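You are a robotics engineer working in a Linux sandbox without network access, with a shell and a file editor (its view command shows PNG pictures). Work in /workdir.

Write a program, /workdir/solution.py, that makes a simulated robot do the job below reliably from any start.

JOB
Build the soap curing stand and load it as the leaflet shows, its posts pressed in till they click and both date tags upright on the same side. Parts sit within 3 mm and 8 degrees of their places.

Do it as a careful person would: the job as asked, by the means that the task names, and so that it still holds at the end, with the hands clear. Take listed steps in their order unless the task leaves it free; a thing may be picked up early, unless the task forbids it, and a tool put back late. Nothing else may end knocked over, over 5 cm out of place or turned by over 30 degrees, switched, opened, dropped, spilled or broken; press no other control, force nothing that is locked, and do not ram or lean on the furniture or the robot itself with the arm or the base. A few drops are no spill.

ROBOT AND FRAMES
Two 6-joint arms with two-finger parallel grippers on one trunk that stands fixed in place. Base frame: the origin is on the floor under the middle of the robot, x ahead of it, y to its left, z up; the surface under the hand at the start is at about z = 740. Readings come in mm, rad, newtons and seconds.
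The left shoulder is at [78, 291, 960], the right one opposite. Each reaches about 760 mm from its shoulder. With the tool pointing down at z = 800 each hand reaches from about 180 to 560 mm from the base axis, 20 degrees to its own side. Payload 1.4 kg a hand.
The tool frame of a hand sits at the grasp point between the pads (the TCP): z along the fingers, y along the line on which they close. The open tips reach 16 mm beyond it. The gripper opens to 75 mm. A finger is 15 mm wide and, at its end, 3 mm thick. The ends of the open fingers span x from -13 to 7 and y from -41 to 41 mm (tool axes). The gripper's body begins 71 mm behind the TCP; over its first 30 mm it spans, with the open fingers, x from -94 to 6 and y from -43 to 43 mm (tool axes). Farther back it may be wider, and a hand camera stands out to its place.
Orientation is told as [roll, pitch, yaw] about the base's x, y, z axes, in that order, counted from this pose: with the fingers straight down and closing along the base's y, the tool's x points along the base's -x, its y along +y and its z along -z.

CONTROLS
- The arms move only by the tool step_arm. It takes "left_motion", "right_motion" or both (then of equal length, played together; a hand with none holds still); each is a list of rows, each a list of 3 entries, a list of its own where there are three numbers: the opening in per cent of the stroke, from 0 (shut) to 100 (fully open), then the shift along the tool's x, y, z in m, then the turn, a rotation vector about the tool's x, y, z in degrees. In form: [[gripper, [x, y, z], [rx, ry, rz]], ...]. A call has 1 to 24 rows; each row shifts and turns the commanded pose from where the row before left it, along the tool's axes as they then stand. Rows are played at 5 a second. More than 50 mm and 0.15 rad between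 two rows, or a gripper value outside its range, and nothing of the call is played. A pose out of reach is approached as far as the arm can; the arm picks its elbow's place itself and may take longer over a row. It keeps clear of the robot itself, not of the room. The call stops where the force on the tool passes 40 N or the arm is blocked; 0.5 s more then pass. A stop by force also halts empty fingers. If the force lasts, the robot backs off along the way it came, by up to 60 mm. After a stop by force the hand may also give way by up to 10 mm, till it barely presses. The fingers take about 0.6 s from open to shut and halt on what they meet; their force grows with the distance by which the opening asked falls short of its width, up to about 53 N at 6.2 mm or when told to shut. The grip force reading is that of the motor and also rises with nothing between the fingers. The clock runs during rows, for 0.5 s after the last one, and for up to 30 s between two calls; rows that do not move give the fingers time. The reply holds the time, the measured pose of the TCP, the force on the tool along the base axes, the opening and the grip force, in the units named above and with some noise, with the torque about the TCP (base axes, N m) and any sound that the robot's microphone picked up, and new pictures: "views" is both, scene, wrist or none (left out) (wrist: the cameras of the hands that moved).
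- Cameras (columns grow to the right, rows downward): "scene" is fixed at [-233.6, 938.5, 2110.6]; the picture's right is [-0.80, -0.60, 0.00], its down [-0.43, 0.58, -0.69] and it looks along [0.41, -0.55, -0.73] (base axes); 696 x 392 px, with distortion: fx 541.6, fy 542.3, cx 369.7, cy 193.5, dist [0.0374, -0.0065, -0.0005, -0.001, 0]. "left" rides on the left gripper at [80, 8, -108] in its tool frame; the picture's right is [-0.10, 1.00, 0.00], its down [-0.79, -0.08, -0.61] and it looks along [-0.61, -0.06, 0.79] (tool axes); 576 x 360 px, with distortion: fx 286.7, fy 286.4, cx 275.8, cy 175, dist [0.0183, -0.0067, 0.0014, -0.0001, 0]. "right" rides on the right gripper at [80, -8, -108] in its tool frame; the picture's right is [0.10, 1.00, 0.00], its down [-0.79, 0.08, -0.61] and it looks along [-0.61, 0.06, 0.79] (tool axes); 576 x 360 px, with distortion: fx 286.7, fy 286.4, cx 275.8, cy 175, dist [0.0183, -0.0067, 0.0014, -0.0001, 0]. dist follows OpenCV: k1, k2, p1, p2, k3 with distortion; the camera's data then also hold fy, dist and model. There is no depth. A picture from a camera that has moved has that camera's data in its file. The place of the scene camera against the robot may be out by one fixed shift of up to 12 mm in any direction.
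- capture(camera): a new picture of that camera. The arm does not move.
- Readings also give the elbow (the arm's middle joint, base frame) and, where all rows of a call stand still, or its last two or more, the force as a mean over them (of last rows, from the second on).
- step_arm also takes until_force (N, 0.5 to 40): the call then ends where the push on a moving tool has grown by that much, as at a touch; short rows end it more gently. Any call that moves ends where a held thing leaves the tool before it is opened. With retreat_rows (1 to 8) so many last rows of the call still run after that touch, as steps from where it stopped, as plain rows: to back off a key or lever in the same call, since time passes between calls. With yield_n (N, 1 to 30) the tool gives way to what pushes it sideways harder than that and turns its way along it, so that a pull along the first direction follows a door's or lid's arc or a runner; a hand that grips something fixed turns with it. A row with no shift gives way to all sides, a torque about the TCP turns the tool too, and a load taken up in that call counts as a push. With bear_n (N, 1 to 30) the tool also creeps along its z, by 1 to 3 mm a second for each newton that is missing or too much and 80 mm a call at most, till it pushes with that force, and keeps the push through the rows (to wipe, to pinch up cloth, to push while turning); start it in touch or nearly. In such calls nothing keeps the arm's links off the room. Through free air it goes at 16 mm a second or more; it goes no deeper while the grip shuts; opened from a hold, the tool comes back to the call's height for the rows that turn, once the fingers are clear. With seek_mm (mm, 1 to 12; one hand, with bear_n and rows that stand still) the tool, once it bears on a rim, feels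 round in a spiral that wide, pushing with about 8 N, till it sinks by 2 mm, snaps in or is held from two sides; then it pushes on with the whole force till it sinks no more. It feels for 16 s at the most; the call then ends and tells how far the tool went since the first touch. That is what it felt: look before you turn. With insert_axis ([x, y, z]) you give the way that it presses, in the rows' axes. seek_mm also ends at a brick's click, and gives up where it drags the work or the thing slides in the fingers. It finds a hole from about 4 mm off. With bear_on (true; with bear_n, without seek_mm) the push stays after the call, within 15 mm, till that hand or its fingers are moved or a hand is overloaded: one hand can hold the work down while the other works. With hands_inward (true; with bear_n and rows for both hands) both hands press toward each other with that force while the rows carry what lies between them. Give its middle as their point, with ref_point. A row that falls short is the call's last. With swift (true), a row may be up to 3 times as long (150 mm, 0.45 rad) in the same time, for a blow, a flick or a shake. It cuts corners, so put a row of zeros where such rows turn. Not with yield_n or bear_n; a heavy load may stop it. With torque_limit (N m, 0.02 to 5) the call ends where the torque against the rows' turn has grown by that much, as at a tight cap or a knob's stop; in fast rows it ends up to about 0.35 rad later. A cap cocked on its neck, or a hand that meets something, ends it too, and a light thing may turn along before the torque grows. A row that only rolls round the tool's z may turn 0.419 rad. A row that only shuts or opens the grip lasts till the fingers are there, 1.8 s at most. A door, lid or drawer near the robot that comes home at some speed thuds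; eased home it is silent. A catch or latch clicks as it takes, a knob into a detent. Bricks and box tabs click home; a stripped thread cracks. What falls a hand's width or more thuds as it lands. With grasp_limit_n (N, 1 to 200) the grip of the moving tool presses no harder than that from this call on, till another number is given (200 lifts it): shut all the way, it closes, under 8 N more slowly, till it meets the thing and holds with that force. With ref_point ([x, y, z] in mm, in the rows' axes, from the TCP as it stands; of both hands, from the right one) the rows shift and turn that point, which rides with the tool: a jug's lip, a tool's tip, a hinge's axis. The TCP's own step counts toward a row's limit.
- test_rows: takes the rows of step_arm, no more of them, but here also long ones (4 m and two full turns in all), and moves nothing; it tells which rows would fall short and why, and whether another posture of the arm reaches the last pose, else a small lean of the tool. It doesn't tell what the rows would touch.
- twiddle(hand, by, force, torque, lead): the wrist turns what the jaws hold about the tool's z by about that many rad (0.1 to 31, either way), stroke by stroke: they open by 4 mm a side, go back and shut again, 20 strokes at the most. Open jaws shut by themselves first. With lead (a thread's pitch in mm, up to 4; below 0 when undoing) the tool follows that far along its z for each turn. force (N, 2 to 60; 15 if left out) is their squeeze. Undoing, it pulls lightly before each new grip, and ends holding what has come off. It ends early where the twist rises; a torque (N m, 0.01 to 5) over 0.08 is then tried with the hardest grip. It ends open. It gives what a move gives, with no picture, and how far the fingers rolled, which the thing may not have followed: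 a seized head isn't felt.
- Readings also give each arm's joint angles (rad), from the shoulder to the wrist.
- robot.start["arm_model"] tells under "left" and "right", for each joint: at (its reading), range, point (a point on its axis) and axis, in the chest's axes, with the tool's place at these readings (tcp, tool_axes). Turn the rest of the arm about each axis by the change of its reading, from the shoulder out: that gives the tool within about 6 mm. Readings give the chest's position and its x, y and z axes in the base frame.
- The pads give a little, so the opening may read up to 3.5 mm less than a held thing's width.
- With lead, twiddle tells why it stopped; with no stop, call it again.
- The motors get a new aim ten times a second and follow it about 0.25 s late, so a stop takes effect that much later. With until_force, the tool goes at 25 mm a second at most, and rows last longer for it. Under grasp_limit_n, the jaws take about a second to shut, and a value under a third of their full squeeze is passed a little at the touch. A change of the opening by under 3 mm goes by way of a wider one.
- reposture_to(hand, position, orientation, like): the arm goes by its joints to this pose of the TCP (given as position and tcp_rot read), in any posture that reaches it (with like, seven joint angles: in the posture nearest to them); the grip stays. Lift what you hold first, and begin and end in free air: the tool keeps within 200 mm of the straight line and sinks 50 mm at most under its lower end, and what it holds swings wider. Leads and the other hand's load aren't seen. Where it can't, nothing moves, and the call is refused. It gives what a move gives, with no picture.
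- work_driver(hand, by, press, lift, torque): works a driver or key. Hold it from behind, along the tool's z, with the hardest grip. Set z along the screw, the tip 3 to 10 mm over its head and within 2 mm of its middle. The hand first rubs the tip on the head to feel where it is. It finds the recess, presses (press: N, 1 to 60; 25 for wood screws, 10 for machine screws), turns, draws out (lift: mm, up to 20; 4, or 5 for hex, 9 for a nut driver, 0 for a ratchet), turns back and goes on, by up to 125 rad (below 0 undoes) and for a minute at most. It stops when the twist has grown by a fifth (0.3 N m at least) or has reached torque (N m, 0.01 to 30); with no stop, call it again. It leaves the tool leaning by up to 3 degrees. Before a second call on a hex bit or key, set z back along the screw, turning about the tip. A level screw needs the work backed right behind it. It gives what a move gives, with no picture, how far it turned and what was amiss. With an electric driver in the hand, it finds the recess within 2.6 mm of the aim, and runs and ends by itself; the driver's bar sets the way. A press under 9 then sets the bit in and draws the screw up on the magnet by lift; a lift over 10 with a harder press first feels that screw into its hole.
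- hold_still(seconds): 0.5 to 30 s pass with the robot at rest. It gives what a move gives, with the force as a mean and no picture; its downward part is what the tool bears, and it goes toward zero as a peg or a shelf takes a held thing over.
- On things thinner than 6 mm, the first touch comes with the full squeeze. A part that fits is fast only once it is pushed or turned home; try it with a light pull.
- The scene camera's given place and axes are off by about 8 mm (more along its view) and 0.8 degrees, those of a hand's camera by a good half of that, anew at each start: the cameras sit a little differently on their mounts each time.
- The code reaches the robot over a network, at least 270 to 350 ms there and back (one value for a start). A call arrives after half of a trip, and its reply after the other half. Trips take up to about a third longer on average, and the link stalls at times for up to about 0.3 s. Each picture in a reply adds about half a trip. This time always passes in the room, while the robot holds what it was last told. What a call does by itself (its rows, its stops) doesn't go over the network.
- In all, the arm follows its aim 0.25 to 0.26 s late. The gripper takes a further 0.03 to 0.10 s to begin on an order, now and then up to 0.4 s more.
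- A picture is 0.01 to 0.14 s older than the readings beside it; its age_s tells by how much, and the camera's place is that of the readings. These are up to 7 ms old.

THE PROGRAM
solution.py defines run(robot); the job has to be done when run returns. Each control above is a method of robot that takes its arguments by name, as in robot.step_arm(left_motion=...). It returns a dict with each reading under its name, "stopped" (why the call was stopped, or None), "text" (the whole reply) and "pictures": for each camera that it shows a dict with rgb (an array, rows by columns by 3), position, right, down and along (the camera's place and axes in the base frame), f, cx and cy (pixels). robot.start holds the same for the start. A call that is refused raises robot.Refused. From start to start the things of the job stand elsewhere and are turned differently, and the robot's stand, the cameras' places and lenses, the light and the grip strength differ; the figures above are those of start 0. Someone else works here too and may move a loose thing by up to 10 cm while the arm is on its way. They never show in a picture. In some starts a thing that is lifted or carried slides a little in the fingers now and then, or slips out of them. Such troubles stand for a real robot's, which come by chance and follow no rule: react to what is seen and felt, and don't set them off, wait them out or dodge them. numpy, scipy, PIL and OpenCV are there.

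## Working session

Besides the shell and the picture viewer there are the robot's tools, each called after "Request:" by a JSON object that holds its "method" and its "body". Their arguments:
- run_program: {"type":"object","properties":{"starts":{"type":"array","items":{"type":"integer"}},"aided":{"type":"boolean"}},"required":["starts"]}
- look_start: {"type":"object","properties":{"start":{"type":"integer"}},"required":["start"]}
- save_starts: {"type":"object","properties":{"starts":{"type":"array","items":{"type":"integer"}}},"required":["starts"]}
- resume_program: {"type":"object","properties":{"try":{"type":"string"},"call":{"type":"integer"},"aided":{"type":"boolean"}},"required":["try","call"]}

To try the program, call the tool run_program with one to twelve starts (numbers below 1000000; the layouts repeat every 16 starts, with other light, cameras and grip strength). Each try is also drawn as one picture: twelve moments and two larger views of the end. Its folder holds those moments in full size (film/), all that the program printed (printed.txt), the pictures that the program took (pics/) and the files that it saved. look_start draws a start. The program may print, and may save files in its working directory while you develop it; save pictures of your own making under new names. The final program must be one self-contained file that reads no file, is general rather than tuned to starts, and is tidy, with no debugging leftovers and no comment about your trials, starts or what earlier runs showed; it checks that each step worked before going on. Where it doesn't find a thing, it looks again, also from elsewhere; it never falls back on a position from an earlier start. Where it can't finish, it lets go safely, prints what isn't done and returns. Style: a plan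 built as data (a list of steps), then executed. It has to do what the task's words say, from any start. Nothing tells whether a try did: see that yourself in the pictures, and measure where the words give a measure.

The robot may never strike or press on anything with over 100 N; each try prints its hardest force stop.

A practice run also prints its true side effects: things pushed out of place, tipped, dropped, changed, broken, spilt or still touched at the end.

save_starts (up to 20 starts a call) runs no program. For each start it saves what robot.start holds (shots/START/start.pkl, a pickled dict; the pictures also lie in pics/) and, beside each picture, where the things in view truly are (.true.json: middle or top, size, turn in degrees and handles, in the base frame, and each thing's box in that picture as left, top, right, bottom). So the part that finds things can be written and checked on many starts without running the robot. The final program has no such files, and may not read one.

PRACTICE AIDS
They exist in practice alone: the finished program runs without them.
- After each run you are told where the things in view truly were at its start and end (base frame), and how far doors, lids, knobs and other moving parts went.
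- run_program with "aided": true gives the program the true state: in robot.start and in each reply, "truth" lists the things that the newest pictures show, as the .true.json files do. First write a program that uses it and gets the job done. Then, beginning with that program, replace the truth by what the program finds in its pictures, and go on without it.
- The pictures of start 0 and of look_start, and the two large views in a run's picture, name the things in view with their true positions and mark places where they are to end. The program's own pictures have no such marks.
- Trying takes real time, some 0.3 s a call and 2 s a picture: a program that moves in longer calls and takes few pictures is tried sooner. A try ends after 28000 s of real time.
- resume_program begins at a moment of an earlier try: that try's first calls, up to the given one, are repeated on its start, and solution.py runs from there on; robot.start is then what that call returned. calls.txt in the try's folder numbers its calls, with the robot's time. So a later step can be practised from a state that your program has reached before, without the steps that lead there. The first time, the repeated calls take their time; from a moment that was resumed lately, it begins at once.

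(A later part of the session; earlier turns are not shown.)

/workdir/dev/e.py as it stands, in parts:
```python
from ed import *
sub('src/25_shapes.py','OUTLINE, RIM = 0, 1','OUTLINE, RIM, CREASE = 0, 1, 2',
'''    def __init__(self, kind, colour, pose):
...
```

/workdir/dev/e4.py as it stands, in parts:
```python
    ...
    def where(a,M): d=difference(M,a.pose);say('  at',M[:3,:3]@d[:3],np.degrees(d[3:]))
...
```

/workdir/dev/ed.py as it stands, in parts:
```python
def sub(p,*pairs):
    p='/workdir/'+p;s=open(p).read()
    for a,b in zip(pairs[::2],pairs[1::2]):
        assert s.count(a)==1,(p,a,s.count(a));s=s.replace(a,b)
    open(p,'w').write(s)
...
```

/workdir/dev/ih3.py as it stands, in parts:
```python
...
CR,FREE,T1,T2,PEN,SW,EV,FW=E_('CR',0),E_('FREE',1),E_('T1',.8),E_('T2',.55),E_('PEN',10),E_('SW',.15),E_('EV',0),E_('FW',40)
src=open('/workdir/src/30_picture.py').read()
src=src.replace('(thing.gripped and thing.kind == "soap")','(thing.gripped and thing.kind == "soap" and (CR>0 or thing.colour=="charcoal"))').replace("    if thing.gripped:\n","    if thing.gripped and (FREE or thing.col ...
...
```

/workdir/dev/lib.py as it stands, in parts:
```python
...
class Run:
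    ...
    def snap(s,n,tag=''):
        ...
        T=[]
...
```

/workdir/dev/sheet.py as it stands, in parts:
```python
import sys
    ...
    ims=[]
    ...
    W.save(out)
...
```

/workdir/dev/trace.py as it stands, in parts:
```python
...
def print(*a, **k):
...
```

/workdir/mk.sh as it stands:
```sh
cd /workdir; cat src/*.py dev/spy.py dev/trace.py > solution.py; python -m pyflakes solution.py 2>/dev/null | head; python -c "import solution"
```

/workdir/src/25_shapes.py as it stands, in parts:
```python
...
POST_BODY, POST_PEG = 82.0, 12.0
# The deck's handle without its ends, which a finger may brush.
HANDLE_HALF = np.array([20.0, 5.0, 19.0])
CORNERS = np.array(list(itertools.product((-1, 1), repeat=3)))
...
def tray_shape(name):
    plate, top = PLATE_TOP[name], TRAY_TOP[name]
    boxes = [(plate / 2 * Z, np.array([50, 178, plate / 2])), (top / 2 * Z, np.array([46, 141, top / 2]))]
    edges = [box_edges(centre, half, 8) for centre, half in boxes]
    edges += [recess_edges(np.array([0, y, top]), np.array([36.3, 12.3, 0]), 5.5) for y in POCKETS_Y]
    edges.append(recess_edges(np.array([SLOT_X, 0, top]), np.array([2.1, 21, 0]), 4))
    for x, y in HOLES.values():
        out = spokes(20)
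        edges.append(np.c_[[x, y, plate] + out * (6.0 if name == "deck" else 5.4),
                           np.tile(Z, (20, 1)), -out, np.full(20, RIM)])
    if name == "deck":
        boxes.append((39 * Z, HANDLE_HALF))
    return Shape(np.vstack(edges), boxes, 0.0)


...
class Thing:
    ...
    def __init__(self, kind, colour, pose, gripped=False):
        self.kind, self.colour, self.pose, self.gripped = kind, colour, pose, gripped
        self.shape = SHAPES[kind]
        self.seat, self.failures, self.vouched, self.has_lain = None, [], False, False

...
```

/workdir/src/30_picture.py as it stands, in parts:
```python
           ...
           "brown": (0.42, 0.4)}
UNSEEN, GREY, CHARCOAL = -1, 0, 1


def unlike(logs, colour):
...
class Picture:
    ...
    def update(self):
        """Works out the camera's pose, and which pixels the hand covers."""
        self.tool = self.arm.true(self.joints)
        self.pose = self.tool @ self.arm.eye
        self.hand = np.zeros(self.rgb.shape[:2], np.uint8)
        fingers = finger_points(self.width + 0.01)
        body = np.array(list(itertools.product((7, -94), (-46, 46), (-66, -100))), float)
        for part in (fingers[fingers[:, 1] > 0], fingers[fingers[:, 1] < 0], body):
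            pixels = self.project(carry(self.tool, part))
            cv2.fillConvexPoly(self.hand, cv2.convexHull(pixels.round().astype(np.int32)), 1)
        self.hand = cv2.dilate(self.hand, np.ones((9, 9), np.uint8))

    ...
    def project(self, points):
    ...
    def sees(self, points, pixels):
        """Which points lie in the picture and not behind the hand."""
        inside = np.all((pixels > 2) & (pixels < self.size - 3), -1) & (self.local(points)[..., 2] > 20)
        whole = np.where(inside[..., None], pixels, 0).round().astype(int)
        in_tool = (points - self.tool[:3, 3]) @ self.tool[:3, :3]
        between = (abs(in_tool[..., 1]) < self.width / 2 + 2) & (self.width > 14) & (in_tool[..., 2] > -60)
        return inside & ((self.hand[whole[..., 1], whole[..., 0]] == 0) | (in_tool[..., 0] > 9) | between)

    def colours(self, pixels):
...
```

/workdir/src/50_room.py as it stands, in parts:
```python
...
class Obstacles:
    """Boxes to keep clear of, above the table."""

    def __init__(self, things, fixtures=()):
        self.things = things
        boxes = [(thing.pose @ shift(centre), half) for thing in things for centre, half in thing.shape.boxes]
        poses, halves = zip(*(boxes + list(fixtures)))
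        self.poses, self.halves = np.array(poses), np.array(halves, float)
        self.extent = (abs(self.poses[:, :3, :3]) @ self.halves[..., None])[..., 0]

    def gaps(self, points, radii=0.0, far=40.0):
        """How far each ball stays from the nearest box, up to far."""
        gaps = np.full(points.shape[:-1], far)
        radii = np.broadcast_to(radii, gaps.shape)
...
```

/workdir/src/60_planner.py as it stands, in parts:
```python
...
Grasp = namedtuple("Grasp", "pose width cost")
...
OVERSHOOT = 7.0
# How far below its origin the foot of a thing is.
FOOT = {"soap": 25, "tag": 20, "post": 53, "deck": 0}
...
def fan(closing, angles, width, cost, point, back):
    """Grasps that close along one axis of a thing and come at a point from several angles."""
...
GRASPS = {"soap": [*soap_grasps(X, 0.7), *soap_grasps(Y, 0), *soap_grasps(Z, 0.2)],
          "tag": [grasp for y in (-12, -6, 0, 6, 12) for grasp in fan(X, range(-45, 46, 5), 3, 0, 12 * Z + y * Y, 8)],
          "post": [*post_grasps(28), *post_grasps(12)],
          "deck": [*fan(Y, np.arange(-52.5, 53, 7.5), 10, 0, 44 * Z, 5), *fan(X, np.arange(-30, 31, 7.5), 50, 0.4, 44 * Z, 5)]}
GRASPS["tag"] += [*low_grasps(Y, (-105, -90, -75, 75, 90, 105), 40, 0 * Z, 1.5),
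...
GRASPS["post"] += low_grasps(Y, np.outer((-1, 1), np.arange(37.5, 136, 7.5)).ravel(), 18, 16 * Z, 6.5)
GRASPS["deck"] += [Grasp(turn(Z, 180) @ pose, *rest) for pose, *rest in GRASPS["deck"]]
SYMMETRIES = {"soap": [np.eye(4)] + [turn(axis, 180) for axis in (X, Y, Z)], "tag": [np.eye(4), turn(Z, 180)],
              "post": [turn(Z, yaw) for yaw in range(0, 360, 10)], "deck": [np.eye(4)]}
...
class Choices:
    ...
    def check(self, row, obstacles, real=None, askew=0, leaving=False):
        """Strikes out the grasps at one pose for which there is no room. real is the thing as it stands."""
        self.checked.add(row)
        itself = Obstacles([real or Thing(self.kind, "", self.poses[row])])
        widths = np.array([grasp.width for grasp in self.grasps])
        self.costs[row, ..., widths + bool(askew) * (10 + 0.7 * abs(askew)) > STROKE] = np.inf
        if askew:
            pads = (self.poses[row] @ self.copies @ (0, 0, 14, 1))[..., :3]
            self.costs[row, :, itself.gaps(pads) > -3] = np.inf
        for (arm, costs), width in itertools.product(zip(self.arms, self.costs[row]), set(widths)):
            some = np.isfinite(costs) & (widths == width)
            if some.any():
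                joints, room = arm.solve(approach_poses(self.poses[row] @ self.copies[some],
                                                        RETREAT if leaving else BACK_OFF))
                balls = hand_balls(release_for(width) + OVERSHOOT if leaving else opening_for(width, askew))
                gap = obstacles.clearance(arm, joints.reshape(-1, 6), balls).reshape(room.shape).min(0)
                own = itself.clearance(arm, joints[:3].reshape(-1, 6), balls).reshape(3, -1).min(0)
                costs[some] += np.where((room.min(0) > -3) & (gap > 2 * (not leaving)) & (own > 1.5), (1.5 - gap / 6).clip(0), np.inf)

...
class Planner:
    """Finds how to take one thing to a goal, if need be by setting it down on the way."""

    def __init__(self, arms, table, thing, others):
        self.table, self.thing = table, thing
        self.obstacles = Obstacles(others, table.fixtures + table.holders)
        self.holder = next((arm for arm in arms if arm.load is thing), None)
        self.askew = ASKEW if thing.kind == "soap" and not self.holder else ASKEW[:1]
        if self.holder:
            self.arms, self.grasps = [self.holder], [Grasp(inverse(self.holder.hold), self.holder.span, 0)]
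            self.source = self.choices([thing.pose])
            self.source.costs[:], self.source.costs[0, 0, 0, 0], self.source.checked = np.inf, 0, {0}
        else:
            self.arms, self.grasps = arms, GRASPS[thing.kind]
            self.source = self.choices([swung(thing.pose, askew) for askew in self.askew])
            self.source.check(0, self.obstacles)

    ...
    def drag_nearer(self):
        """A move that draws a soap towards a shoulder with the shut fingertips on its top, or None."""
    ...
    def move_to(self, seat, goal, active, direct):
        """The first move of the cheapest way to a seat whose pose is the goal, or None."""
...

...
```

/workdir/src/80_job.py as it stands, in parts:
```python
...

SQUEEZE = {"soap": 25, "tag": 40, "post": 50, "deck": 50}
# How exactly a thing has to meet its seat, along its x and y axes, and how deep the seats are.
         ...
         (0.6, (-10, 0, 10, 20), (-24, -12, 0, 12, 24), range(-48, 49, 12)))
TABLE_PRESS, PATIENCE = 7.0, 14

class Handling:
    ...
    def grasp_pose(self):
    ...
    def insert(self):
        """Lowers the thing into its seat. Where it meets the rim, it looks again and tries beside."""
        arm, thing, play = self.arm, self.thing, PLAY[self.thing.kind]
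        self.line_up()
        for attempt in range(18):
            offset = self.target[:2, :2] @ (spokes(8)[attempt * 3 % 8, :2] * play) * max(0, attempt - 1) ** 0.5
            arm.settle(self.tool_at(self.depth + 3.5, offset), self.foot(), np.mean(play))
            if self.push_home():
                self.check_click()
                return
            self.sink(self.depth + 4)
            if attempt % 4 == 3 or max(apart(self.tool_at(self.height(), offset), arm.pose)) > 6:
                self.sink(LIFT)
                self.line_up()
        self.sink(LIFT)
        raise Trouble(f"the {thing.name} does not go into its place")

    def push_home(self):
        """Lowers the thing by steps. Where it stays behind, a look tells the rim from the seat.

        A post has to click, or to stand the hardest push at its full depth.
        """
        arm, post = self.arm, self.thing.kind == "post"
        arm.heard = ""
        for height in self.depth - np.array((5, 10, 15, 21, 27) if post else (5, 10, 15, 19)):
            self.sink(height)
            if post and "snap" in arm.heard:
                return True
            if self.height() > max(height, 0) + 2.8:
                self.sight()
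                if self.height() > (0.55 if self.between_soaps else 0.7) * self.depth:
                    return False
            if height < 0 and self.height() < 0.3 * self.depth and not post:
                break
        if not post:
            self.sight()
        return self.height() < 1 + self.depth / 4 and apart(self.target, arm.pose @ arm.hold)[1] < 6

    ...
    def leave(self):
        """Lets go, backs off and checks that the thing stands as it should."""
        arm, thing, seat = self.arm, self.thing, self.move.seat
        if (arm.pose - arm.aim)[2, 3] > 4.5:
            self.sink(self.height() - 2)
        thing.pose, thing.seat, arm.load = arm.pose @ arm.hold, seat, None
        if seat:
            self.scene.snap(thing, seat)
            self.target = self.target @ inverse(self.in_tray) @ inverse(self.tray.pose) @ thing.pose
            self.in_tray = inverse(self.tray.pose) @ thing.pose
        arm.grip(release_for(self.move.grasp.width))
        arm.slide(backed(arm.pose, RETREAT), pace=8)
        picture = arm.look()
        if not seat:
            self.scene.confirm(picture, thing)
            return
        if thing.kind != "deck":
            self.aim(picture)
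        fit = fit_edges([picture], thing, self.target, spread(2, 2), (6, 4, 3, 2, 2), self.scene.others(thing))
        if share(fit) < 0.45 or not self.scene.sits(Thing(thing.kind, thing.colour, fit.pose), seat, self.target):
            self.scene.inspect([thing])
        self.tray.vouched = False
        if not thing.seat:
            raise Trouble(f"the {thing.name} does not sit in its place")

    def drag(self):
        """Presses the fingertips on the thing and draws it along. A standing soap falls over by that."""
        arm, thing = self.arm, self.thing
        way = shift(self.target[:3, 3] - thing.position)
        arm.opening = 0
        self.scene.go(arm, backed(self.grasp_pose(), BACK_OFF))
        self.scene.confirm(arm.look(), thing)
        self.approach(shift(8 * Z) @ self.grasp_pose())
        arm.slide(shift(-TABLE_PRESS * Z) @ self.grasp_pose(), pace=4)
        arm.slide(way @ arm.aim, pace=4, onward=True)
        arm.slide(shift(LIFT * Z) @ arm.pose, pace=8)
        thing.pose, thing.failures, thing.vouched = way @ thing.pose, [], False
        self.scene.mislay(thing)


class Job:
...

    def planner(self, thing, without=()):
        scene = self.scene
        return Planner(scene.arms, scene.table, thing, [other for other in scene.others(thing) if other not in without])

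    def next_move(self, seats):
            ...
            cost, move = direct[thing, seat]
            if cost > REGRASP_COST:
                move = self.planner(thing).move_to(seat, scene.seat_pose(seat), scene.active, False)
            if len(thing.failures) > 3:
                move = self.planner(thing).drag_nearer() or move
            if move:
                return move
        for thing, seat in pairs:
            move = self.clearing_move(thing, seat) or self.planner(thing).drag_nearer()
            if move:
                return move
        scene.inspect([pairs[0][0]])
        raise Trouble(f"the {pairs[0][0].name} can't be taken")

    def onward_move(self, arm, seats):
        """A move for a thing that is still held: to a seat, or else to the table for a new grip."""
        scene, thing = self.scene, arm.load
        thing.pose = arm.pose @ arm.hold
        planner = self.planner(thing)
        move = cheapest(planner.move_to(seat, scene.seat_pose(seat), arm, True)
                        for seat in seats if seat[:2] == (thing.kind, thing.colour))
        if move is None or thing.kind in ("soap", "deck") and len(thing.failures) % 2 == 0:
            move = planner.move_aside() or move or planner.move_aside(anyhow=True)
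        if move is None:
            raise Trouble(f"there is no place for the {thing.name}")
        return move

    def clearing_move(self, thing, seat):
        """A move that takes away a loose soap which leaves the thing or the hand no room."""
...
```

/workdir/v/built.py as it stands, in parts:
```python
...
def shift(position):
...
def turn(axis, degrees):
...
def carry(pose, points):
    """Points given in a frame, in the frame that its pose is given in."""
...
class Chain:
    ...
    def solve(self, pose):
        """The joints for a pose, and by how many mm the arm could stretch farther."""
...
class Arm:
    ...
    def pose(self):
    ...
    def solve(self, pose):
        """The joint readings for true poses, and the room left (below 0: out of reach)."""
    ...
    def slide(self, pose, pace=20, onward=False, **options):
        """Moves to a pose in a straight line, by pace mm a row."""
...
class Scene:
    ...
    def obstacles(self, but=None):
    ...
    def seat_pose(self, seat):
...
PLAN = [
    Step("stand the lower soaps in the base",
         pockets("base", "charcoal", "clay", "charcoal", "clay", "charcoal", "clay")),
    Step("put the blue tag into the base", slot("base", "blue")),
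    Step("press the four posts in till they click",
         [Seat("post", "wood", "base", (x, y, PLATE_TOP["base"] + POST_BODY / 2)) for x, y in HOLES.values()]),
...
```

```bash
cd /workdir/dev && cat > e1.py <<'E'
from ed import *
sub('src/25_shapes.py',
"""# The deck's handle without its ends, which a finger may brush.
HANDLE_HALF = np.array([20.0, 5.0, 19.0])""","""HANDLE, HANDLE_HALF = np.array([4.0, 0.0, 39.0]), np.array([24.0, 5.0, 19.0])""",
"boxes.append((39 * Z, HANDLE_HALF))","boxes.append((HANDLE, HANDLE_HALF))")
sub('src/60_planner.py',
"""          "deck": [*fan(Y, np.arange(-52.5, 53, 7.5), 10, 0, 44 * Z, 5), *fan(X, np.arange(-30, 31, 7.5), 50, 0.4, 44 * Z, 5)]}""",
"""          "deck": [grasp for side in (1, -1) for axis, most, width, cost in ((Y, 52.5, 10, 0), (X, 30, 50, 0.4))
                   for grasp in fan(side * axis, np.arange(-most, most + 1, 7.5), width, cost, HANDLE + 5 * Z, 5)]}""",
"""GRASPS["deck"] += [Grasp(turn(Z, 180) @ pose, *rest) for pose, *rest in GRASPS["deck"]]\n""","",
"""                costs[some] += np.where((room.min(0) > -3) & (gap > 2 * (not leaving)) & (own > 1.5), (1.5 - gap / 6).clip(0), np.inf)""",
"""                steady = (room[0] > STEADY_ROOM) | (width < 65) | obstacles.grazing
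                free = (room.min(0) > -3) & (gap > 2 * (not leaving)) & (own > 1.5)
                costs[some] += np.where(free & steady, (1.5 - gap / 6).clip(0), np.inf)""",
"""# How far below its origin""","""# A nearly stretched arm is too unsteady for a grip that fills the whole stroke.
STEADY_ROOM = 14.0
# How far below its origin""",
"""    def __init__(self, arms, table, thing, others):
        self.table, self.thing = table, thing
        self.obstacles = Obstacles(others, table.fixtures + table.holders)""",
"""    def __init__(self, arms, table, thing, others, grazing=False):
        self.table, self.thing = table, thing
        self.obstacles = Obstacles(others, table.fixtures + table.holders, grazing)""")
sub('src/50_room.py',
'''    """Boxes to keep clear of, above the table."""

    def __init__(self, things, fixtures=()):
        self.things = things
        boxes = [(thing.pose @ shift(centre), half) for thing in things for centre, half in thing.shape.boxes]''',
'''    """Boxes to keep clear of. With grazing, the hand may brush the things."""

    def __init__(self, things, fixtures=(), grazing=False):
        self.things, self.grazing = things, grazing
        boxes = [(thing.pose @ shift(centre), np.maximum(half - 4 * grazing, 1))
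                 for thing in things for centre, half in thing.shape.boxes]''')
sub('src/30_picture.py',
"""        for part in (fingers[fingers[:, 1] > 0], fingers[fingers[:, 1] < 0], body):
            pixels = self.project(carry(self.tool, part))
            cv2.fillConvexPoly(self.hand, cv2.convexHull(pixels.round().astype(np.int32)), 1)""",
"""        for part, mark in ((fingers[fingers[:, 1] > 0], FINGER), (fingers[fingers[:, 1] < 0], FINGER), (body, BODY)):
            pixels = self.project(carry(self.tool, part))
            cv2.fillConvexPoly(self.hand, cv2.convexHull(pixels.round().astype(np.int32)), mark)""",
"""        between = (abs(in_tool[..., 1]) < self.width / 2 + 2) & (self.width > 14) & (in_tool[..., 2] > -60)
        return inside & ((self.hand[whole[..., 1], whole[..., 0]] == 0) | (in_tool[..., 0] > 9) | between)""",
"""        between = (abs(in_tool[..., 1]) < self.width / 2 + 2) & (self.width > 14) & (in_tool[..., 2] > -60)
        cover = self.hand[whole[..., 1], whole[..., 0]]
        return inside & ((cover == 0) | (in_tool[..., 0] > 9) | between & (cover == FINGER))""",
"UNSEEN, GREY, CHARCOAL = -1, 0, 1\n","UNSEEN, GREY, CHARCOAL = -1, 0, 1\nFINGER, BODY = 1, 2\n")
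sub('src/80_job.py',
'"soap": 25, "tag": 40','"soap": 40, "tag": 40',
"TABLE_PRESS, PATIENCE = 7.0, 14","TABLE_PRESS, DRAG_PRESS, PATIENCE = 7.0, 16.0, 14",
"""        arm.slide(shift(-TABLE_PRESS * Z) @ self.grasp_pose(), pace=4)
        arm.slide(way""","""        arm.slide(shift(-DRAG_PRESS * Z) @ self.grasp_pose(), pace=4)
        arm.slide(way""",
"for attempt in range(18):","for attempt in range(11 if thing.kind == \"soap\" else 18):",
"""        arm.heard = ""
        for height""","""        arm.heard, lag = "", 2.8 + max(0, 3 - arm.solve(arm.pose)[1] / 10)
        for height""",
"max(height, 0) + 2.8:","max(height, 0) + lag:",
"""        thing.pose, thing.seat, arm.load = arm.pose @ arm.hold, seat, None
        if seat:
""","""        astray = (arm.pose @ arm.hold - self.target)[:3, 3] * (1, 1, 0)
        thing.pose, thing.seat, arm.load = shift(astray) @ self.target, seat, None
        if seat:
""",
"""    def planner(self, thing, without=()):
        scene = self.scene
        return Planner(scene.arms, scene.table, thing, [other for other in scene.others(thing) if other not in without])""",
"""    def planner(self, thing, without=(), grazing=False):
        others = [other for other in self.scene.others(thing) if other not in without]
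        return Planner(self.scene.arms, self.scene.table, thing, others, grazing)""",
"""            move = self.clearing_move(thing, seat) or self.planner(thing).drag_nearer()
            if move:
                return move
""","""            move = self.clearing_move(thing, seat) or self.planner(thing).drag_nearer()
            if move is None or move.thing.drags > 1:
                move = self.planner(thing, grazing=True).move_to(seat, scene.seat_pose(seat), scene.active, False) or move
            if move:
                return move
""",
"""thing.pose, thing.failures, thing.vouched = way @ thing.pose, [], False""","""thing.pose, thing.failures, thing.vouched, thing.drags = way @ thing.pose, [], False, thing.drags + 1""",
"""thing.kind in ("soap", "deck") and len(thing.failures) % 2 == 0:""","""thing.kind == "soap" or thing.kind == "deck" and len(thing.failures) % 2 == 0:""")
sub('src/25_shapes.py',"self.seat, self.failures, self.vouched, self.has_lain = None, [], False, False","self.seat, self.failures, self.drags, self.vouched, self.has_lain = None, [], 0, False, False")
E
python e1.py && timeout 550 python t9.py 0 1 2 3 4 5 6 7 > ../v/t9a.txt & cd /workdir/dev; sleep 2; timeout 550 python t9.py 8 9 10 11 12 13 14 15 > ../v/t9b.txt; wait; cat ../v/t9a.txt ../v/t9b.txt
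```

```text
0 moves 19 cpu 39 [clay s l[368 386] w22 l29>30 a-10  c1.7] [charco r[ 725 -335] w22 l52>52 a-10  c3.6]
1 moves 20 cpu 28 [clay s r[ 621 -434] w22 l45>45 a20  c3.0] [charco r[ 737 -332] w70 l52>52 a0 STAGE c9.5] [honey  r[ 613 -253] w22 l52>52 a-40  c5.6]
2 moves 21 cpu 39 [charco r[ 683 -514] w70 l45>45 a0  c3.7] [clay s r[ 628 -638] w70 l43>-45 a0  c6.9] [clay s l[641  50] w70 l44>-45 a0 STAGE c8.1] [rose s l[623 177] w70 l39>-44 a0 STAGE c6.9]
3 moves 19 cpu 35 [rose s l[575 434] w22 l37>37 a10  c3.3] [orange r[ 348 -332] w3 l40>40 a0  c4.4]
4 moves 20 cpu 27 [charco l[718 162] w22 l52>52 a40  c5.8] [honey  r[ 635 -477] w22 l52>52 a-10  c2.9] [rose s l[588 332] w70 l22>22 a0 STAGE c6.1]
5 moves 20 cpu 38 [clay s l[474 300] w22 l52>52 a0  c3.0] [rose s l[630 329] w70 l43>-44 a0 STAGE c6.5]
6 moves 20 cpu 50 [clay s r[445 171] w22 l30>30 a10  c2.2] [rose s l[585  99] w70 l44>-45 a0 STAGE c6.7]
7 moves 20 cpu 49 [rose s l[565 146] w22 l30>29 a0 STAGE c4.3]
8 moves 21 cpu 29 [clay s l[613 188] w22 l39>37 a0 STAGE c4.9] [charco r[ 484 -586] w70 l44>-45 a0 STAGE c10.3] [rose s r[485 242] w22 l52>52 a10  c3.1] [rose s l[703 198] w22 l52>52 a40  c6.6]
9 moves 22 cpu 28 [clay s r[592 152] w22 l52>52 a20  c4.3] [clay s r[ 687 -484] w50 l44>45 a20 STAGE c16.7] [clay s r[ 464 -312] w70 l-29>60 a0  c6.2] [charco r[ 400 -538] w70 l43>-45 a0 STAGE c10.2] [deck r[436 -94] w50 l0>0 a0 STAGE c5.3] [rose s l[603 241] w22 l53>52 a-20  c3.3]
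10 moves 20 cpu 27 [clay s l[475 343] w22 l30>30 a-10  c2.6] [honey  r[ 661 -427] w22 l52>52 a30  c4.5] [rose s l[625 214] w70 l45>45 a0 STAGE c6.7]
11 moves 19 cpu 41 
12 moves 23 cpu 34 [clay s l[422 333] w22 l53>52 a0  c3.5] [charco l[498 308] w22 l14>15 a0 STAGE c4.4] [clay s r[ 665 -439] w22 l44>45 a40  c5.7] [rose s l[568 332] w22 l51>52 a30  c5.1] [rose s l[544  85] w22 l29>29 a0 STAGE c5.0] [honey  r[ 624 -639] w50 l44>-45 a-20 STAGE c14.2] [honey  r[ 569 -472] w22 l52>-37 a0 STAGE c5.2]
13 moves 20 cpu 48 [charco l[545 389] w50 l14>15 a0 STAGE c7.5] [charco l[484 258] w70 l-37>52 a0  c3.0] [honey  r[ 671 -340] w22 l42>45 a-40  c5.7]
14 moves 19 cpu 43 [honey  r[ 367 -491] w70 l-36>52 a0  c3.7] [honey  r[ 665 -306] w22 l53>52 a20  c3.8]
15 moves 21 cpu 48 [clay s l[591 204] w22 l52>52 a10  c4.4] DRAG [-33.16 -11.19   0.  ] [charco r[ 702 -618] w0 l60>60 a0 STAGE c-14.8] [honey  r[ 517 -501] w22 l37>37 a0 STAGE c1.1] [charco r[ 668 -629] w22 l52>52 a40  c6.2] [rose s r[640  67] w22 l52>52 a20  c4.0] [rose s l[466 242] w70 l-29>60 a0  c4.5]
```

```bash
cd /workdir/dev && cat > w4.py <<'E'
from lib import *
R=Run('020_start31');T,H,tab=R.snap(len(R.L));t=[t for t in T if t.colour=='orange'][0];print(t.pose,t.seat)
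arms=[R.A['right'],R.A['left']];seat=PLAN[-1].seats[0];goal=[x for x in T if x.kind=='deck'][0].pose@shift(seat.offset)
for g in (False,True):
    m=Planner(arms,tab,t,[u for u in T if u is not t],g).move_to(seat,goal,arms[0],False);print(g,m and (m.cost,m.grasp.width,m.seat,m.target[:3,3]))
E
timeout 200 python w4.py; cd ..; sh mk.sh
```

```text
[[  -0.99    0.01    0.11  498.85]
 [   0.03   -0.94    0.33 -221.49]
 [   0.11    0.33    0.94  881.15]
 [   0.      0.      0.      1.  ]] None
False None
True (np.float64(5.314830327406526), 3, None, array([ 473.09, -612.6 ,  766.  ]))
```

Request:
{"method": "run_program", "body": {"starts": [35,47,33,27], "aided": true}}

```text
start 35: the program ran to its end; ended at 879 s after 450 calls; force stops 0; side effects: none; picture: runs/021_start35/film.png
truly, at the start (base frame, mm): curing stand base middle [552.0, -77.0, 761.0], turned 89.0 degrees; upper deck middle [420.0, -119.0, 775.0], turned -92.0 degrees; fresh charcoal soap middle [377.0, -385.0, 771.0], turned -3.0 degrees; fresh clay soap middle [552.0, 233.0, 771.0], turned 72.0 degrees; fresh charcoal soap middle [568.0, -501.0, 771.0], turned 104.0 degrees; fresh clay soap middle [436.0, 225.0, 771.0], turned -90.0 degrees; fresh charcoal soap middle [411.0, 379.0, 769.0], turned 40.0 degrees; fresh clay soap middle [296.0, -281.0, 765.0], turned -178.0 degrees; fresh rose soap middle [432.0, 161.0, 771.0], turned 22.0 degrees; fresh honey soap middle [397.0, -475.0, 771.0], turned 80.0 degrees; fresh rose soap middle [463.0, 292.0, 771.0], turned -33.0 degrees; fresh honey soap middle [463.0, -403.0, 771.0], turned 28.0 degrees; fresh rose soap middle [575.0, 434.0, 765.0], turned -141.0 degrees; fresh honey soap middle [616.0, -321.0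, 769.0], turned -69.0 degrees; blue date tag middle [348.0, -422.0, 766.0], turned -90.0 degrees; orange date tag middle [348.0, -332.0, 766.0], turned -90.0 degrees
truly, at the end (base frame, mm): curing stand base middle [552.0, -77.0, 761.0], turned 89.0 degrees; upper deck middle [552.0, -77.0, 875.0], turned 89.0 degrees; fresh charcoal soap middle [550.0, -197.0, 789.0], turned -91.0 degrees; fresh clay soap middle [553.0, -42.0, 789.0], turned 89.0 degrees; fresh charcoal soap middle [552.0, -113.0, 789.0], turned 89.0 degrees; fresh clay soap middle [555.0, 43.0, 789.0], turned -91.0 degrees; fresh charcoal soap middle [552.0, 1.0, 789.0], turned 89.0 degrees; fresh clay soap middle [549.0, -155.0, 789.0], turned -91.0 degrees; fresh rose soap middle [552.0, -114.0, 879.0], turned 89.0 degrees; fresh honey soap middle [551.0, -156.0, 879.0], turned 89.0 degrees; fresh rose soap middle [550.0, -197.0, 879.0], turned -91.0 degrees; fresh honey soap middle [553.0, -40.0, 879.0], turned 89.0 degrees; fresh rose soap middle [554.0, 2.0, 879.0], turned -92.0 degrees; fresh honey soap middle [555.0, 44.0, 879.0], turned -91.0 degrees; orange date tag middle [587.0, -78.0, 874.0], turned 89.0 degrees; corner post middle [589.0, 84.0, 806.0], turned -122.0 degrees
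END calls 450 cpu 81 troubles 0 seated 19

start 47: the program ran to its end; ended at 1378 s after 675 calls; force stops 0; side effects: none; picture: runs/021_start47/film.png
truly, at the start (base frame, mm): curing stand base middle [536.0, -222.0, 761.0], turned -90.0 degrees; upper deck middle [397.0, -243.0, 775.0], turned 82.0 degrees; fresh charcoal soap middle [702.0, -618.0, 765.0], turned -173.0 degrees; fresh clay soap middle [425.0, 62.0, 771.0], turned 94.0 degrees; fresh charcoal soap middle [438.0, -507.0, 771.0], turned 44.0 degrees; fresh clay soap middle [591.0, 204.0, 771.0], turned 179.0 degrees; fresh charcoal soap middle [559.0, 41.0, 771.0], turned 3.0 degrees; fresh clay soap middle [336.0, -671.0, 765.0], turned -86.0 degrees; fresh rose soap middle [640.0, 67.0, 765.0], turned 68.0 degrees; fresh honey soap middle [517.0, -501.0, 771.0], turned -28.0 degrees; fresh rose soap middle [466.0, 242.0, 751.0], turned -78.0 degrees; fresh honey soap middle [481.0, -593.0, 771.0], turned -150.0 degrees; fresh rose soap middle [436.0, 13.0, 771.0], turned -90.0 degrees; fresh honey soap middle [398.0, -594.0, 771.0], turned -136.0 degrees; blue date tag middle [348.0, -572.0, 766.0], turned -90.0 degrees; orange date tag middle [348.0, -482.0, 766.0], turned -90.0 degrees
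truly, at the end (base frame, mm): curing stand base middle [536.0, -222.0, 761.0], turned -90.0 degrees; upper deck middle [536.0, -222.0, 875.0], turned -90.0 degrees; fresh charcoal soap middle [536.0, -300.0, 789.0], turned -90.0 degrees; fresh clay soap middle [535.0, -342.0, 789.0], turned 90.0 degrees; fresh charcoal soap middle [536.0, -185.0, 789.0], turned 90.0 degrees; fresh clay soap middle [535.0, -143.0, 789.0], turned -90.0 degrees; fresh charcoal soap middle [535.0, -101.0, 789.0], turned -90.0 degrees; fresh clay soap middle [535.0, -259.0, 789.0], turned -90.0 degrees; fresh rose soap middle [537.0, -100.0, 879.0], turned 90.0 degrees; fresh honey soap middle [535.0, -143.0, 879.0], turned -90.0 degrees; fresh rose soap middle [537.0, -185.0, 879.0], turned -90.0 degrees; fresh honey soap middle [537.0, -258.0, 879.0], turned -90.0 degrees; fresh rose soap middle [536.0, -301.0, 879.0], turned -89.0 degrees; fresh honey soap middle [536.0, -342.0, 879.0], turned -90.0 degrees; blue date tag middle [499.0, -222.0, 784.0], turned 90.0 degrees; orange date tag middle [499.0, -221.0, 874.0], turned 90.0 degrees
Trying again: the charcoal soap is not seen in its place
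Trying again: the rose soap is not seen in its place
Trying again: the rose soap is not seen in its place
Trying again: the rose soap is not seen in its place
Trying again: the rose soap is not seen in its place
Trying again: the rose soap is not seen in its place
END calls 675 cpu 164 troubles 8 seated 19

start 33: the program ran to its end; ended at 6893 s after 2288 calls; force stops 0; side effects: cr tag1 is still touched; picture: runs/021_start33/film.png
truly, at the start (base frame, mm): curing stand base middle [586.0, -22.0, 761.0], turned -90.0 degrees; upper deck middle [446.0, -22.0, 775.0], turned -90.0 degrees; fresh charcoal soap middle [562.0, -520.0, 765.0], turned 25.0 degrees; fresh clay soap middle [568.0, 389.0, 771.0], turned -37.0 degrees; fresh charcoal soap middle [737.0, -332.0, 765.0], turned 165.0 degrees; fresh clay soap middle [537.0, 275.0, 771.0], turned -13.0 degrees; fresh charcoal soap middle [351.0, 231.0, 765.0], turned 1.0 degrees; fresh clay soap middle [621.0, -433.0, 771.0], turned 0.0 degrees; fresh rose soap middle [614.0, 304.0, 771.0], turned -98.0 degrees; fresh honey soap middle [544.0, -393.0, 771.0], turned 152.0 degrees; fresh rose soap middle [465.0, 470.0, 765.0], turned -64.0 degrees; fresh honey soap middle [433.0, -431.0, 771.0], turned -76.0 degrees; fresh rose soap middle [455.0, 217.0, 771.0], turned -23.0 degrees; fresh honey soap middle [613.0, -253.0, 771.0], turned -161.0 degrees; blue date tag middle [398.0, -372.0, 766.0], turned -90.0 degrees; orange date tag middle [398.0, -282.0, 766.0], turned -90.0 degrees
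truly, at the end (base frame, mm): curing stand base middle [615.0, -11.0, 786.0], turned -93.0 degrees; upper deck middle [695.0, -15.0, 867.0], turned -93.0 degrees; fresh charcoal soap middle [637.0, 24.0, 805.0], turned 87.0 degrees; fresh clay soap middle [640.0, 67.0, 805.0], turned -93.0 degrees; fresh charcoal soap middle [631.0, -90.0, 805.0], turned 87.0 degrees; fresh clay soap middle [633.0, -49.0, 805.0], turned -93.0 degrees; fresh charcoal soap middle [664.0, 107.0, 805.0], turned -93.0 degrees; fresh clay soap middle [629.0, -132.0, 805.0], turned 87.0 degrees; fresh rose soap middle [705.0, 105.0, 869.0], turned -93.0 degrees; fresh honey soap middle [707.0, -137.0, 870.0], turned 87.0 degrees; fresh rose soap middle [695.0, -95.0, 868.0], turned -93.0 degrees; fresh honey soap middle [697.0, -52.0, 868.0], turned -93.0 degrees; fresh rose soap middle [701.0, 21.0, 869.0], turned -93.0 degrees; fresh honey soap middle [703.0, 64.0, 869.0], turned 87.0 degrees; blue date tag middle [607.0, -10.0, 826.0], turned 87.0 degrees; corner post middle [631.0, 150.0, 841.0], turned -70.0 degrees
Trying again: the clay soap slipped out of the fingers
Trying again: the rose soap slipped out of the fingers
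Trying again: the deck is not seen in its place
Trying again: no free way
Trying again: no free way
Trying again: the orange tag slipped out of the fingers
Stopped: too many tries have failed
Not done: stand the lower soaps in the base; press the four posts in till they click; set the deck on the posts, its slo
END calls 2288 cpu 2585 troubles 23 seated 7

start 27: the program ran to its end; ended at 830 s after 411 calls; force stops 0; side effects: none; picture: runs/021_start27/film.png
truly, at the start (base frame, mm): curing stand base middle [486.0, -22.0, 761.0], turned -90.0 degrees; upper deck middle [346.0, -22.0, 775.0], turned -90.0 degrees; fresh charcoal soap middle [278.0, -474.0, 769.0], turned 146.0 degrees; fresh clay soap middle [485.0, 207.0, 771.0], turned 133.0 degrees; fresh charcoal soap middle [533.0, -264.0, 771.0], turned 112.0 degrees; fresh clay soap middle [371.0, 333.0, 771.0], turned 104.0 degrees; fresh charcoal soap middle [421.0, 424.0, 765.0], turned -92.0 degrees; fresh clay soap middle [354.0, -443.0, 771.0], turned 28.0 degrees; fresh rose soap middle [514.0, 348.0, 771.0], turned -43.0 degrees; fresh honey soap middle [617.0, -463.0, 765.0], turned 30.0 degrees; fresh rose soap middle [526.0, 427.0, 769.0], turned 127.0 degrees; fresh honey soap middle [372.0, -332.0, 771.0], turned 170.0 degrees; fresh rose soap middle [314.0, 486.0, 765.0], turned 134.0 degrees; fresh honey soap middle [457.0, -361.0, 771.0], turned -40.0 degrees; blue date tag middle [298.0, -372.0, 766.0], turned -90.0 degrees; orange date tag middle [298.0, -282.0, 766.0], turned -90.0 degrees
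truly, at the end (base frame, mm): curing stand base middle [486.0, -22.0, 761.0], turned -90.0 degrees; upper deck middle [486.0, -22.0, 875.0], turned -90.0 degrees; fresh charcoal soap middle [486.0, 14.0, 789.0], turned -90.0 degrees; fresh clay soap middle [486.0, -58.0, 789.0], turned 90.0 degrees; fresh charcoal soap middle [485.0, -101.0, 789.0], turned 90.0 degrees; fresh clay soap middle [486.0, 57.0, 789.0], turned 90.0 degrees; fresh charcoal soap middle [487.0, 100.0, 789.0], turned -90.0 degrees; fresh clay soap middle [486.0, -143.0, 789.0], turned 91.0 degrees; fresh rose soap middle [486.0, 15.0, 879.0], turned -90.0 degrees; fresh honey soap middle [487.0, 57.0, 879.0], turned 90.0 degrees; fresh rose soap middle [486.0, -102.0, 879.0], turned 90.0 degrees; fresh honey soap middle [485.0, -57.0, 879.0], turned -90.0 degrees; fresh rose soap middle [486.0, 99.0, 879.0], turned 90.0 degrees; fresh honey soap middle [485.0, -143.0, 879.0], turned -90.0 degrees; blue date tag middle [450.0, -21.0, 784.0], turned 91.0 degrees; orange date tag middle [448.0, -21.0, 874.0], turned 90.0 degrees
END calls 411 cpu 85 troubles 0 seated 19
```

```bash
cd /workdir && grep -nE "MOVE|!!|HOME|PECK|FOUND|MISLAY" runs/021_start33/log.txt | cut -c1-170 | awk '{ if ($2=="PECK") {n++} else { if (n) print "   pecks", n; n=0; print } }' | head -90
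```

```text
41:  FOUND [('honey soap', [611.0, -254.0, 770.0], [0.0, -0.01, 1.0], False), ('honey soap', [542.0, -395.0, 771.0], [-0.02, -0.01, 1.0], False), ('honey soap', [430.0, -
43:MOVE clay soap [567.2 389.7 771.5] left w22 lean 30>30 askew 0 cost 0.7 SEAT [584.   55.8 789. ]
51:!! Trying again: the clay soap slipped out of the fingers
52:  MISLAY clay soap [603.6 248.9 871.3]
60:  FOUND [('clay soap', [584.0, 354.0, 770.0], [-0.01, 0.01, 1.0], False)] lost []
61:MOVE clay soap [584.1 354.5 769.9] left w22 lean 29>30 askew 0 cost 1.2 SEAT [584.   55.8 789. ]
85:  HOME clay soap 0.9 
90:MOVE clay soap [535.8 274.9 769.9] left w22 lean 45>45 askew 0 cost 1.3 SEAT [583.7 -58.9 789. ]
   pecks 5
170:  HOME clay soap 2.3 
177:MOVE charcoal soap [ 560.8 -522.9  764.3] right w22 lean 52>52 askew 0 cost 1.9 SEAT [583.9  13.2 789. ]
201:  HOME charcoal soap 0.3 
206:MOVE charcoal soap [349.9 231.9 765.2] right w22 lean 52>52 askew 0 cost 1.9 SEAT [584.1  98.3 789. ]
232:  HOME charcoal soap 0.1 
237:MOVE clay soap [ 617.9 -435.9  771.5] right w22 lean 45>45 askew 20 cost 3.0 SEAT [ 583.5 -143.9  789. ]
258:  HOME clay soap 0.1 
263:MOVE charcoal soap [ 737.3 -334.1  762.1] right w70 lean 52>52 askew 0 cost 9.7 STAGE [ 491.8 -292.8  771. ]
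291:MOVE charcoal soap [ 492.6 -287.7  772.9] right w22 lean 29>30 askew 0 cost 0.8 SEAT [ 583.6 -101.4  789. ]
312:  HOME charcoal soap -0.1 
322:MOVE blue tag [ 395.1 -373.7  766.5] right w3 lean 29>29 askew 0 cost 1.6 SEAT [546.9 -22.7 784. ]
348:  HOME blue tag -1.1 
358:MOVE post [397.6 311.8 802.2] left w18 lean 29>29 askew 0 cost 1.2 SEAT [618.2 139.2 805. ]
   pecks 4
427:  HOME post -2.2 snap
434:MOVE post [396.8 206.7 801.3] right w18 lean 36>37 askew 0 cost 1.8 SEAT [ 617.3 -185.   805. ]
   pecks 1
469:  HOME post -2.0 snap
476:MOVE post [397.7 364.3 802.2] left w18 lean 22>22 askew 0 cost 0.5 SEAT [550.2 139.4 805. ]
503:  HOME post -0.6 snap
510:MOVE post [397.1 259.4 801.9] right w18 lean 44>45 askew 0 cost 2.7 SEAT [ 549.3 -184.8  805. ]
533:  HOME post 0.5 snap
543:MOVE deck [443.3 -23.4 748.1] right w10 lean 44>45 askew 0 cost 0.6 SEAT [583.8 -22.8 846. ]
566:  HOME deck -1.0 
575:MOVE honey soap [ 541.8 -394.9  771.2] right w22 lean 29>30 askew 0 cost 0.7 SEAT [ 583.5 -143.9  879. ]
603:  HOME honey soap -0.4 
608:MOVE honey soap [ 430.5 -433.8  769.9] right w22 lean 37>37 askew 0 cost 0.9 SEAT [583.7 -58.9 879. ]
   pecks 1
642:  HOME honey soap -0.3 
647:MOVE rose soap [613.2 303.9 769.4] left w22 lean 29>30 askew 0 cost 1.1 SEAT [584.1  98.3 879. ]
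669:  HOME rose soap 0.0 
674:MOVE rose soap [464.6 470.5 766. ] left w22 lean 44>45 askew 0 cost 1.2 SEAT [583.9  13.2 879. ]
682:!! Trying again: the rose soap slipped out of the fingers
683:  MISLAY rose soap [488.6 449.8 956.6]
691:  FOUND [('rose soap', [425.0, 491.0, 749.0], [-0.0, 1.0, 0.01], False)] lost []
692:MOVE rose soap [453.6 217.2 770.3] left w22 lean 44>45 askew 0 cost 1.2 SEAT [583.9  13.2 879. ]
713:  HOME rose soap 0.5 
718:MOVE honey soap [ 611.8 -254.5  770.6] right w22 lean 52>52 askew -40 cost 6.0 SEAT [584.   55.8 879. ]
   pecks 1
754:  HOME honey soap 0.7 
759:MOVE rose soap [425.1 491.  748.9] left w50 lean 37>-52 askew 0 cost 8.4 STAGE [ 431.8 -112.8  781. ]
779:MOVE rose soap [ 432.3 -115.   783.7] right w22 lean -37>52 askew 0 cost 2.2 SEAT [ 583.6 -101.4  879. ]
802:  MISLAY deck [583.8 -22.8 846. ]
803:!! Trying again: the deck is not seen in its place
812:  FOUND [] lost []
813:MOVE rose soap [ 256.5 -446.   983. ] right w21 lean 12>52 askew 0 cost 1.1 STAGE [ 401.8 -547.8  765. ]
828:MOVE rose soap [ 400.4 -548.5  769.2] right w22 lean 54>52 askew 0 cost 2.3 SEAT [ 583.6 -101.4  879. ]
835:!! Trying again: no free way
836:MOVE rose soap [ 400.6 -546.7  793.8] right w21 lean 53>52 askew 0 cost 0.5 STAGE [ 401.8 -547.8  765. ]
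848:MOVE rose soap [ 405.1 -551.2  767.7] right w22 lean 53>52 askew 0 cost 2.5 SEAT [ 583.6 -101.4  879. ]
855:!! Trying again: no free way
856:MOVE rose soap [ 403.3 -551.7  791.7] right w21 lean 52>52 askew 0 cost 0.5 STAGE [ 431.8 -502.8  765. ]
868:MOVE rose soap [ 435.8 -503.8  766.1] right w22 lean 38>37 askew 0 cost 1.7 SEAT [ 583.6 -101.4  879. ]
894:  HOME rose soap -0.4 
904:MOVE orange tag [ 394.9 -283.2  766.9] right w3 lean 29>29 askew 0 cost 2.3 SEAT [545.3 -22.7 878.8]
912:!! Trying again: the orange tag slipped out of the fingers
913:  MISLAY orange tag [523.8 -46.7 940.1]
920:  MISLAY base [583.8 -22.8 746. ]
921:  MISLAY honey soap [584.   55.8 879. ]
922:  MISLAY honey soap [ 583.5 -143.9  879. ]
923:  MISLAY rose soap [584.1  98.3 879. ]
924:  MISLAY rose soap [ 583.6 -101.4  879. ]
926:  FOUND [('honey soap', [709.0, -139.0, 868.0], [-0.94, -0.01, -0.35], False)] lost ['orange tag', 'base', 'honey soap', 'rose soap', 'rose soap']
934:  MISLAY honey soap [583.7 -58.9 879. ]
935:  MISLAY rose soap [583.9  13.2 879. ]
937:  FOUND [] lost ['orange tag', 'base', 'honey soap', 'rose soap', 'rose soap', 'honey soap', 'rose soap']
946:  FOUND [] lost ['orange tag', 'base', 'honey soap', 'rose soap', 'rose soap', 'honey soap', 'rose soap']
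955:  FOUND [] lost ['orange tag', 'base', 'honey soap', 'rose soap', 'rose soap', 'honey soap', 'rose soap']
964:  FOUND [] lost ['orange tag', 'base', 'honey soap', 'rose soap', 'rose soap', 'honey soap', 'rose soap']
973:  FOUND [] lost ['orange tag', 'base', 'honey soap', 'rose soap', 'rose soap', 'honey soap', 'rose soap']
981:  FOUND [] lost ['orange tag', 'base', 'honey soap', 'rose soap', 'rose soap', 'honey soap', 'rose soap']
989:  FOUND [('orange tag', [616.0, -60.0, 918.0], [-0.65, 0.74, -0.16], False)] lost ['base', 'honey soap', 'rose soap', 'rose soap', 'honey soap', 'rose soap']
997:  MISLAY orange tag [616.2 -60.3 917.9]
999:  FOUND [('rose soap', [884.0, 102.0, 840.0], [-0.3, 0.12, 0.95], False)] lost ['base', 'honey soap', 'rose soap', 'honey soap', 'rose soap', 'orange tag']
1007:  FOUND [] lost ['base', 'honey soap', 'rose soap', 'honey soap', 'rose soap', 'orange tag']
1016:  FOUND [('rose soap', [716.0, 96.0, 900.0], [-0.27, -0.08, 0.96], False), ('orange tag', [856.0, 20.0, 853.0], [-0.21, -0.3, 0.93], False)] lost ['base', 'honey soa
1025:  FOUND [] lost ['base', 'honey soap', 'honey soap', 'rose soap']
1033:  MISLAY rose soap [716.4  95.8 899.7]
1035:  FOUND [] lost ['base', 'honey soap', 'honey soap', 'rose soap', 'rose soap']
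1044:  FOUND [] lost ['base', 'honey soap', 'honey soap', 'rose soap', 'rose soap']
1053:  FOUND [] lost ['base', 'honey soap', 'honey soap', 'rose soap', 'rose soap']
```

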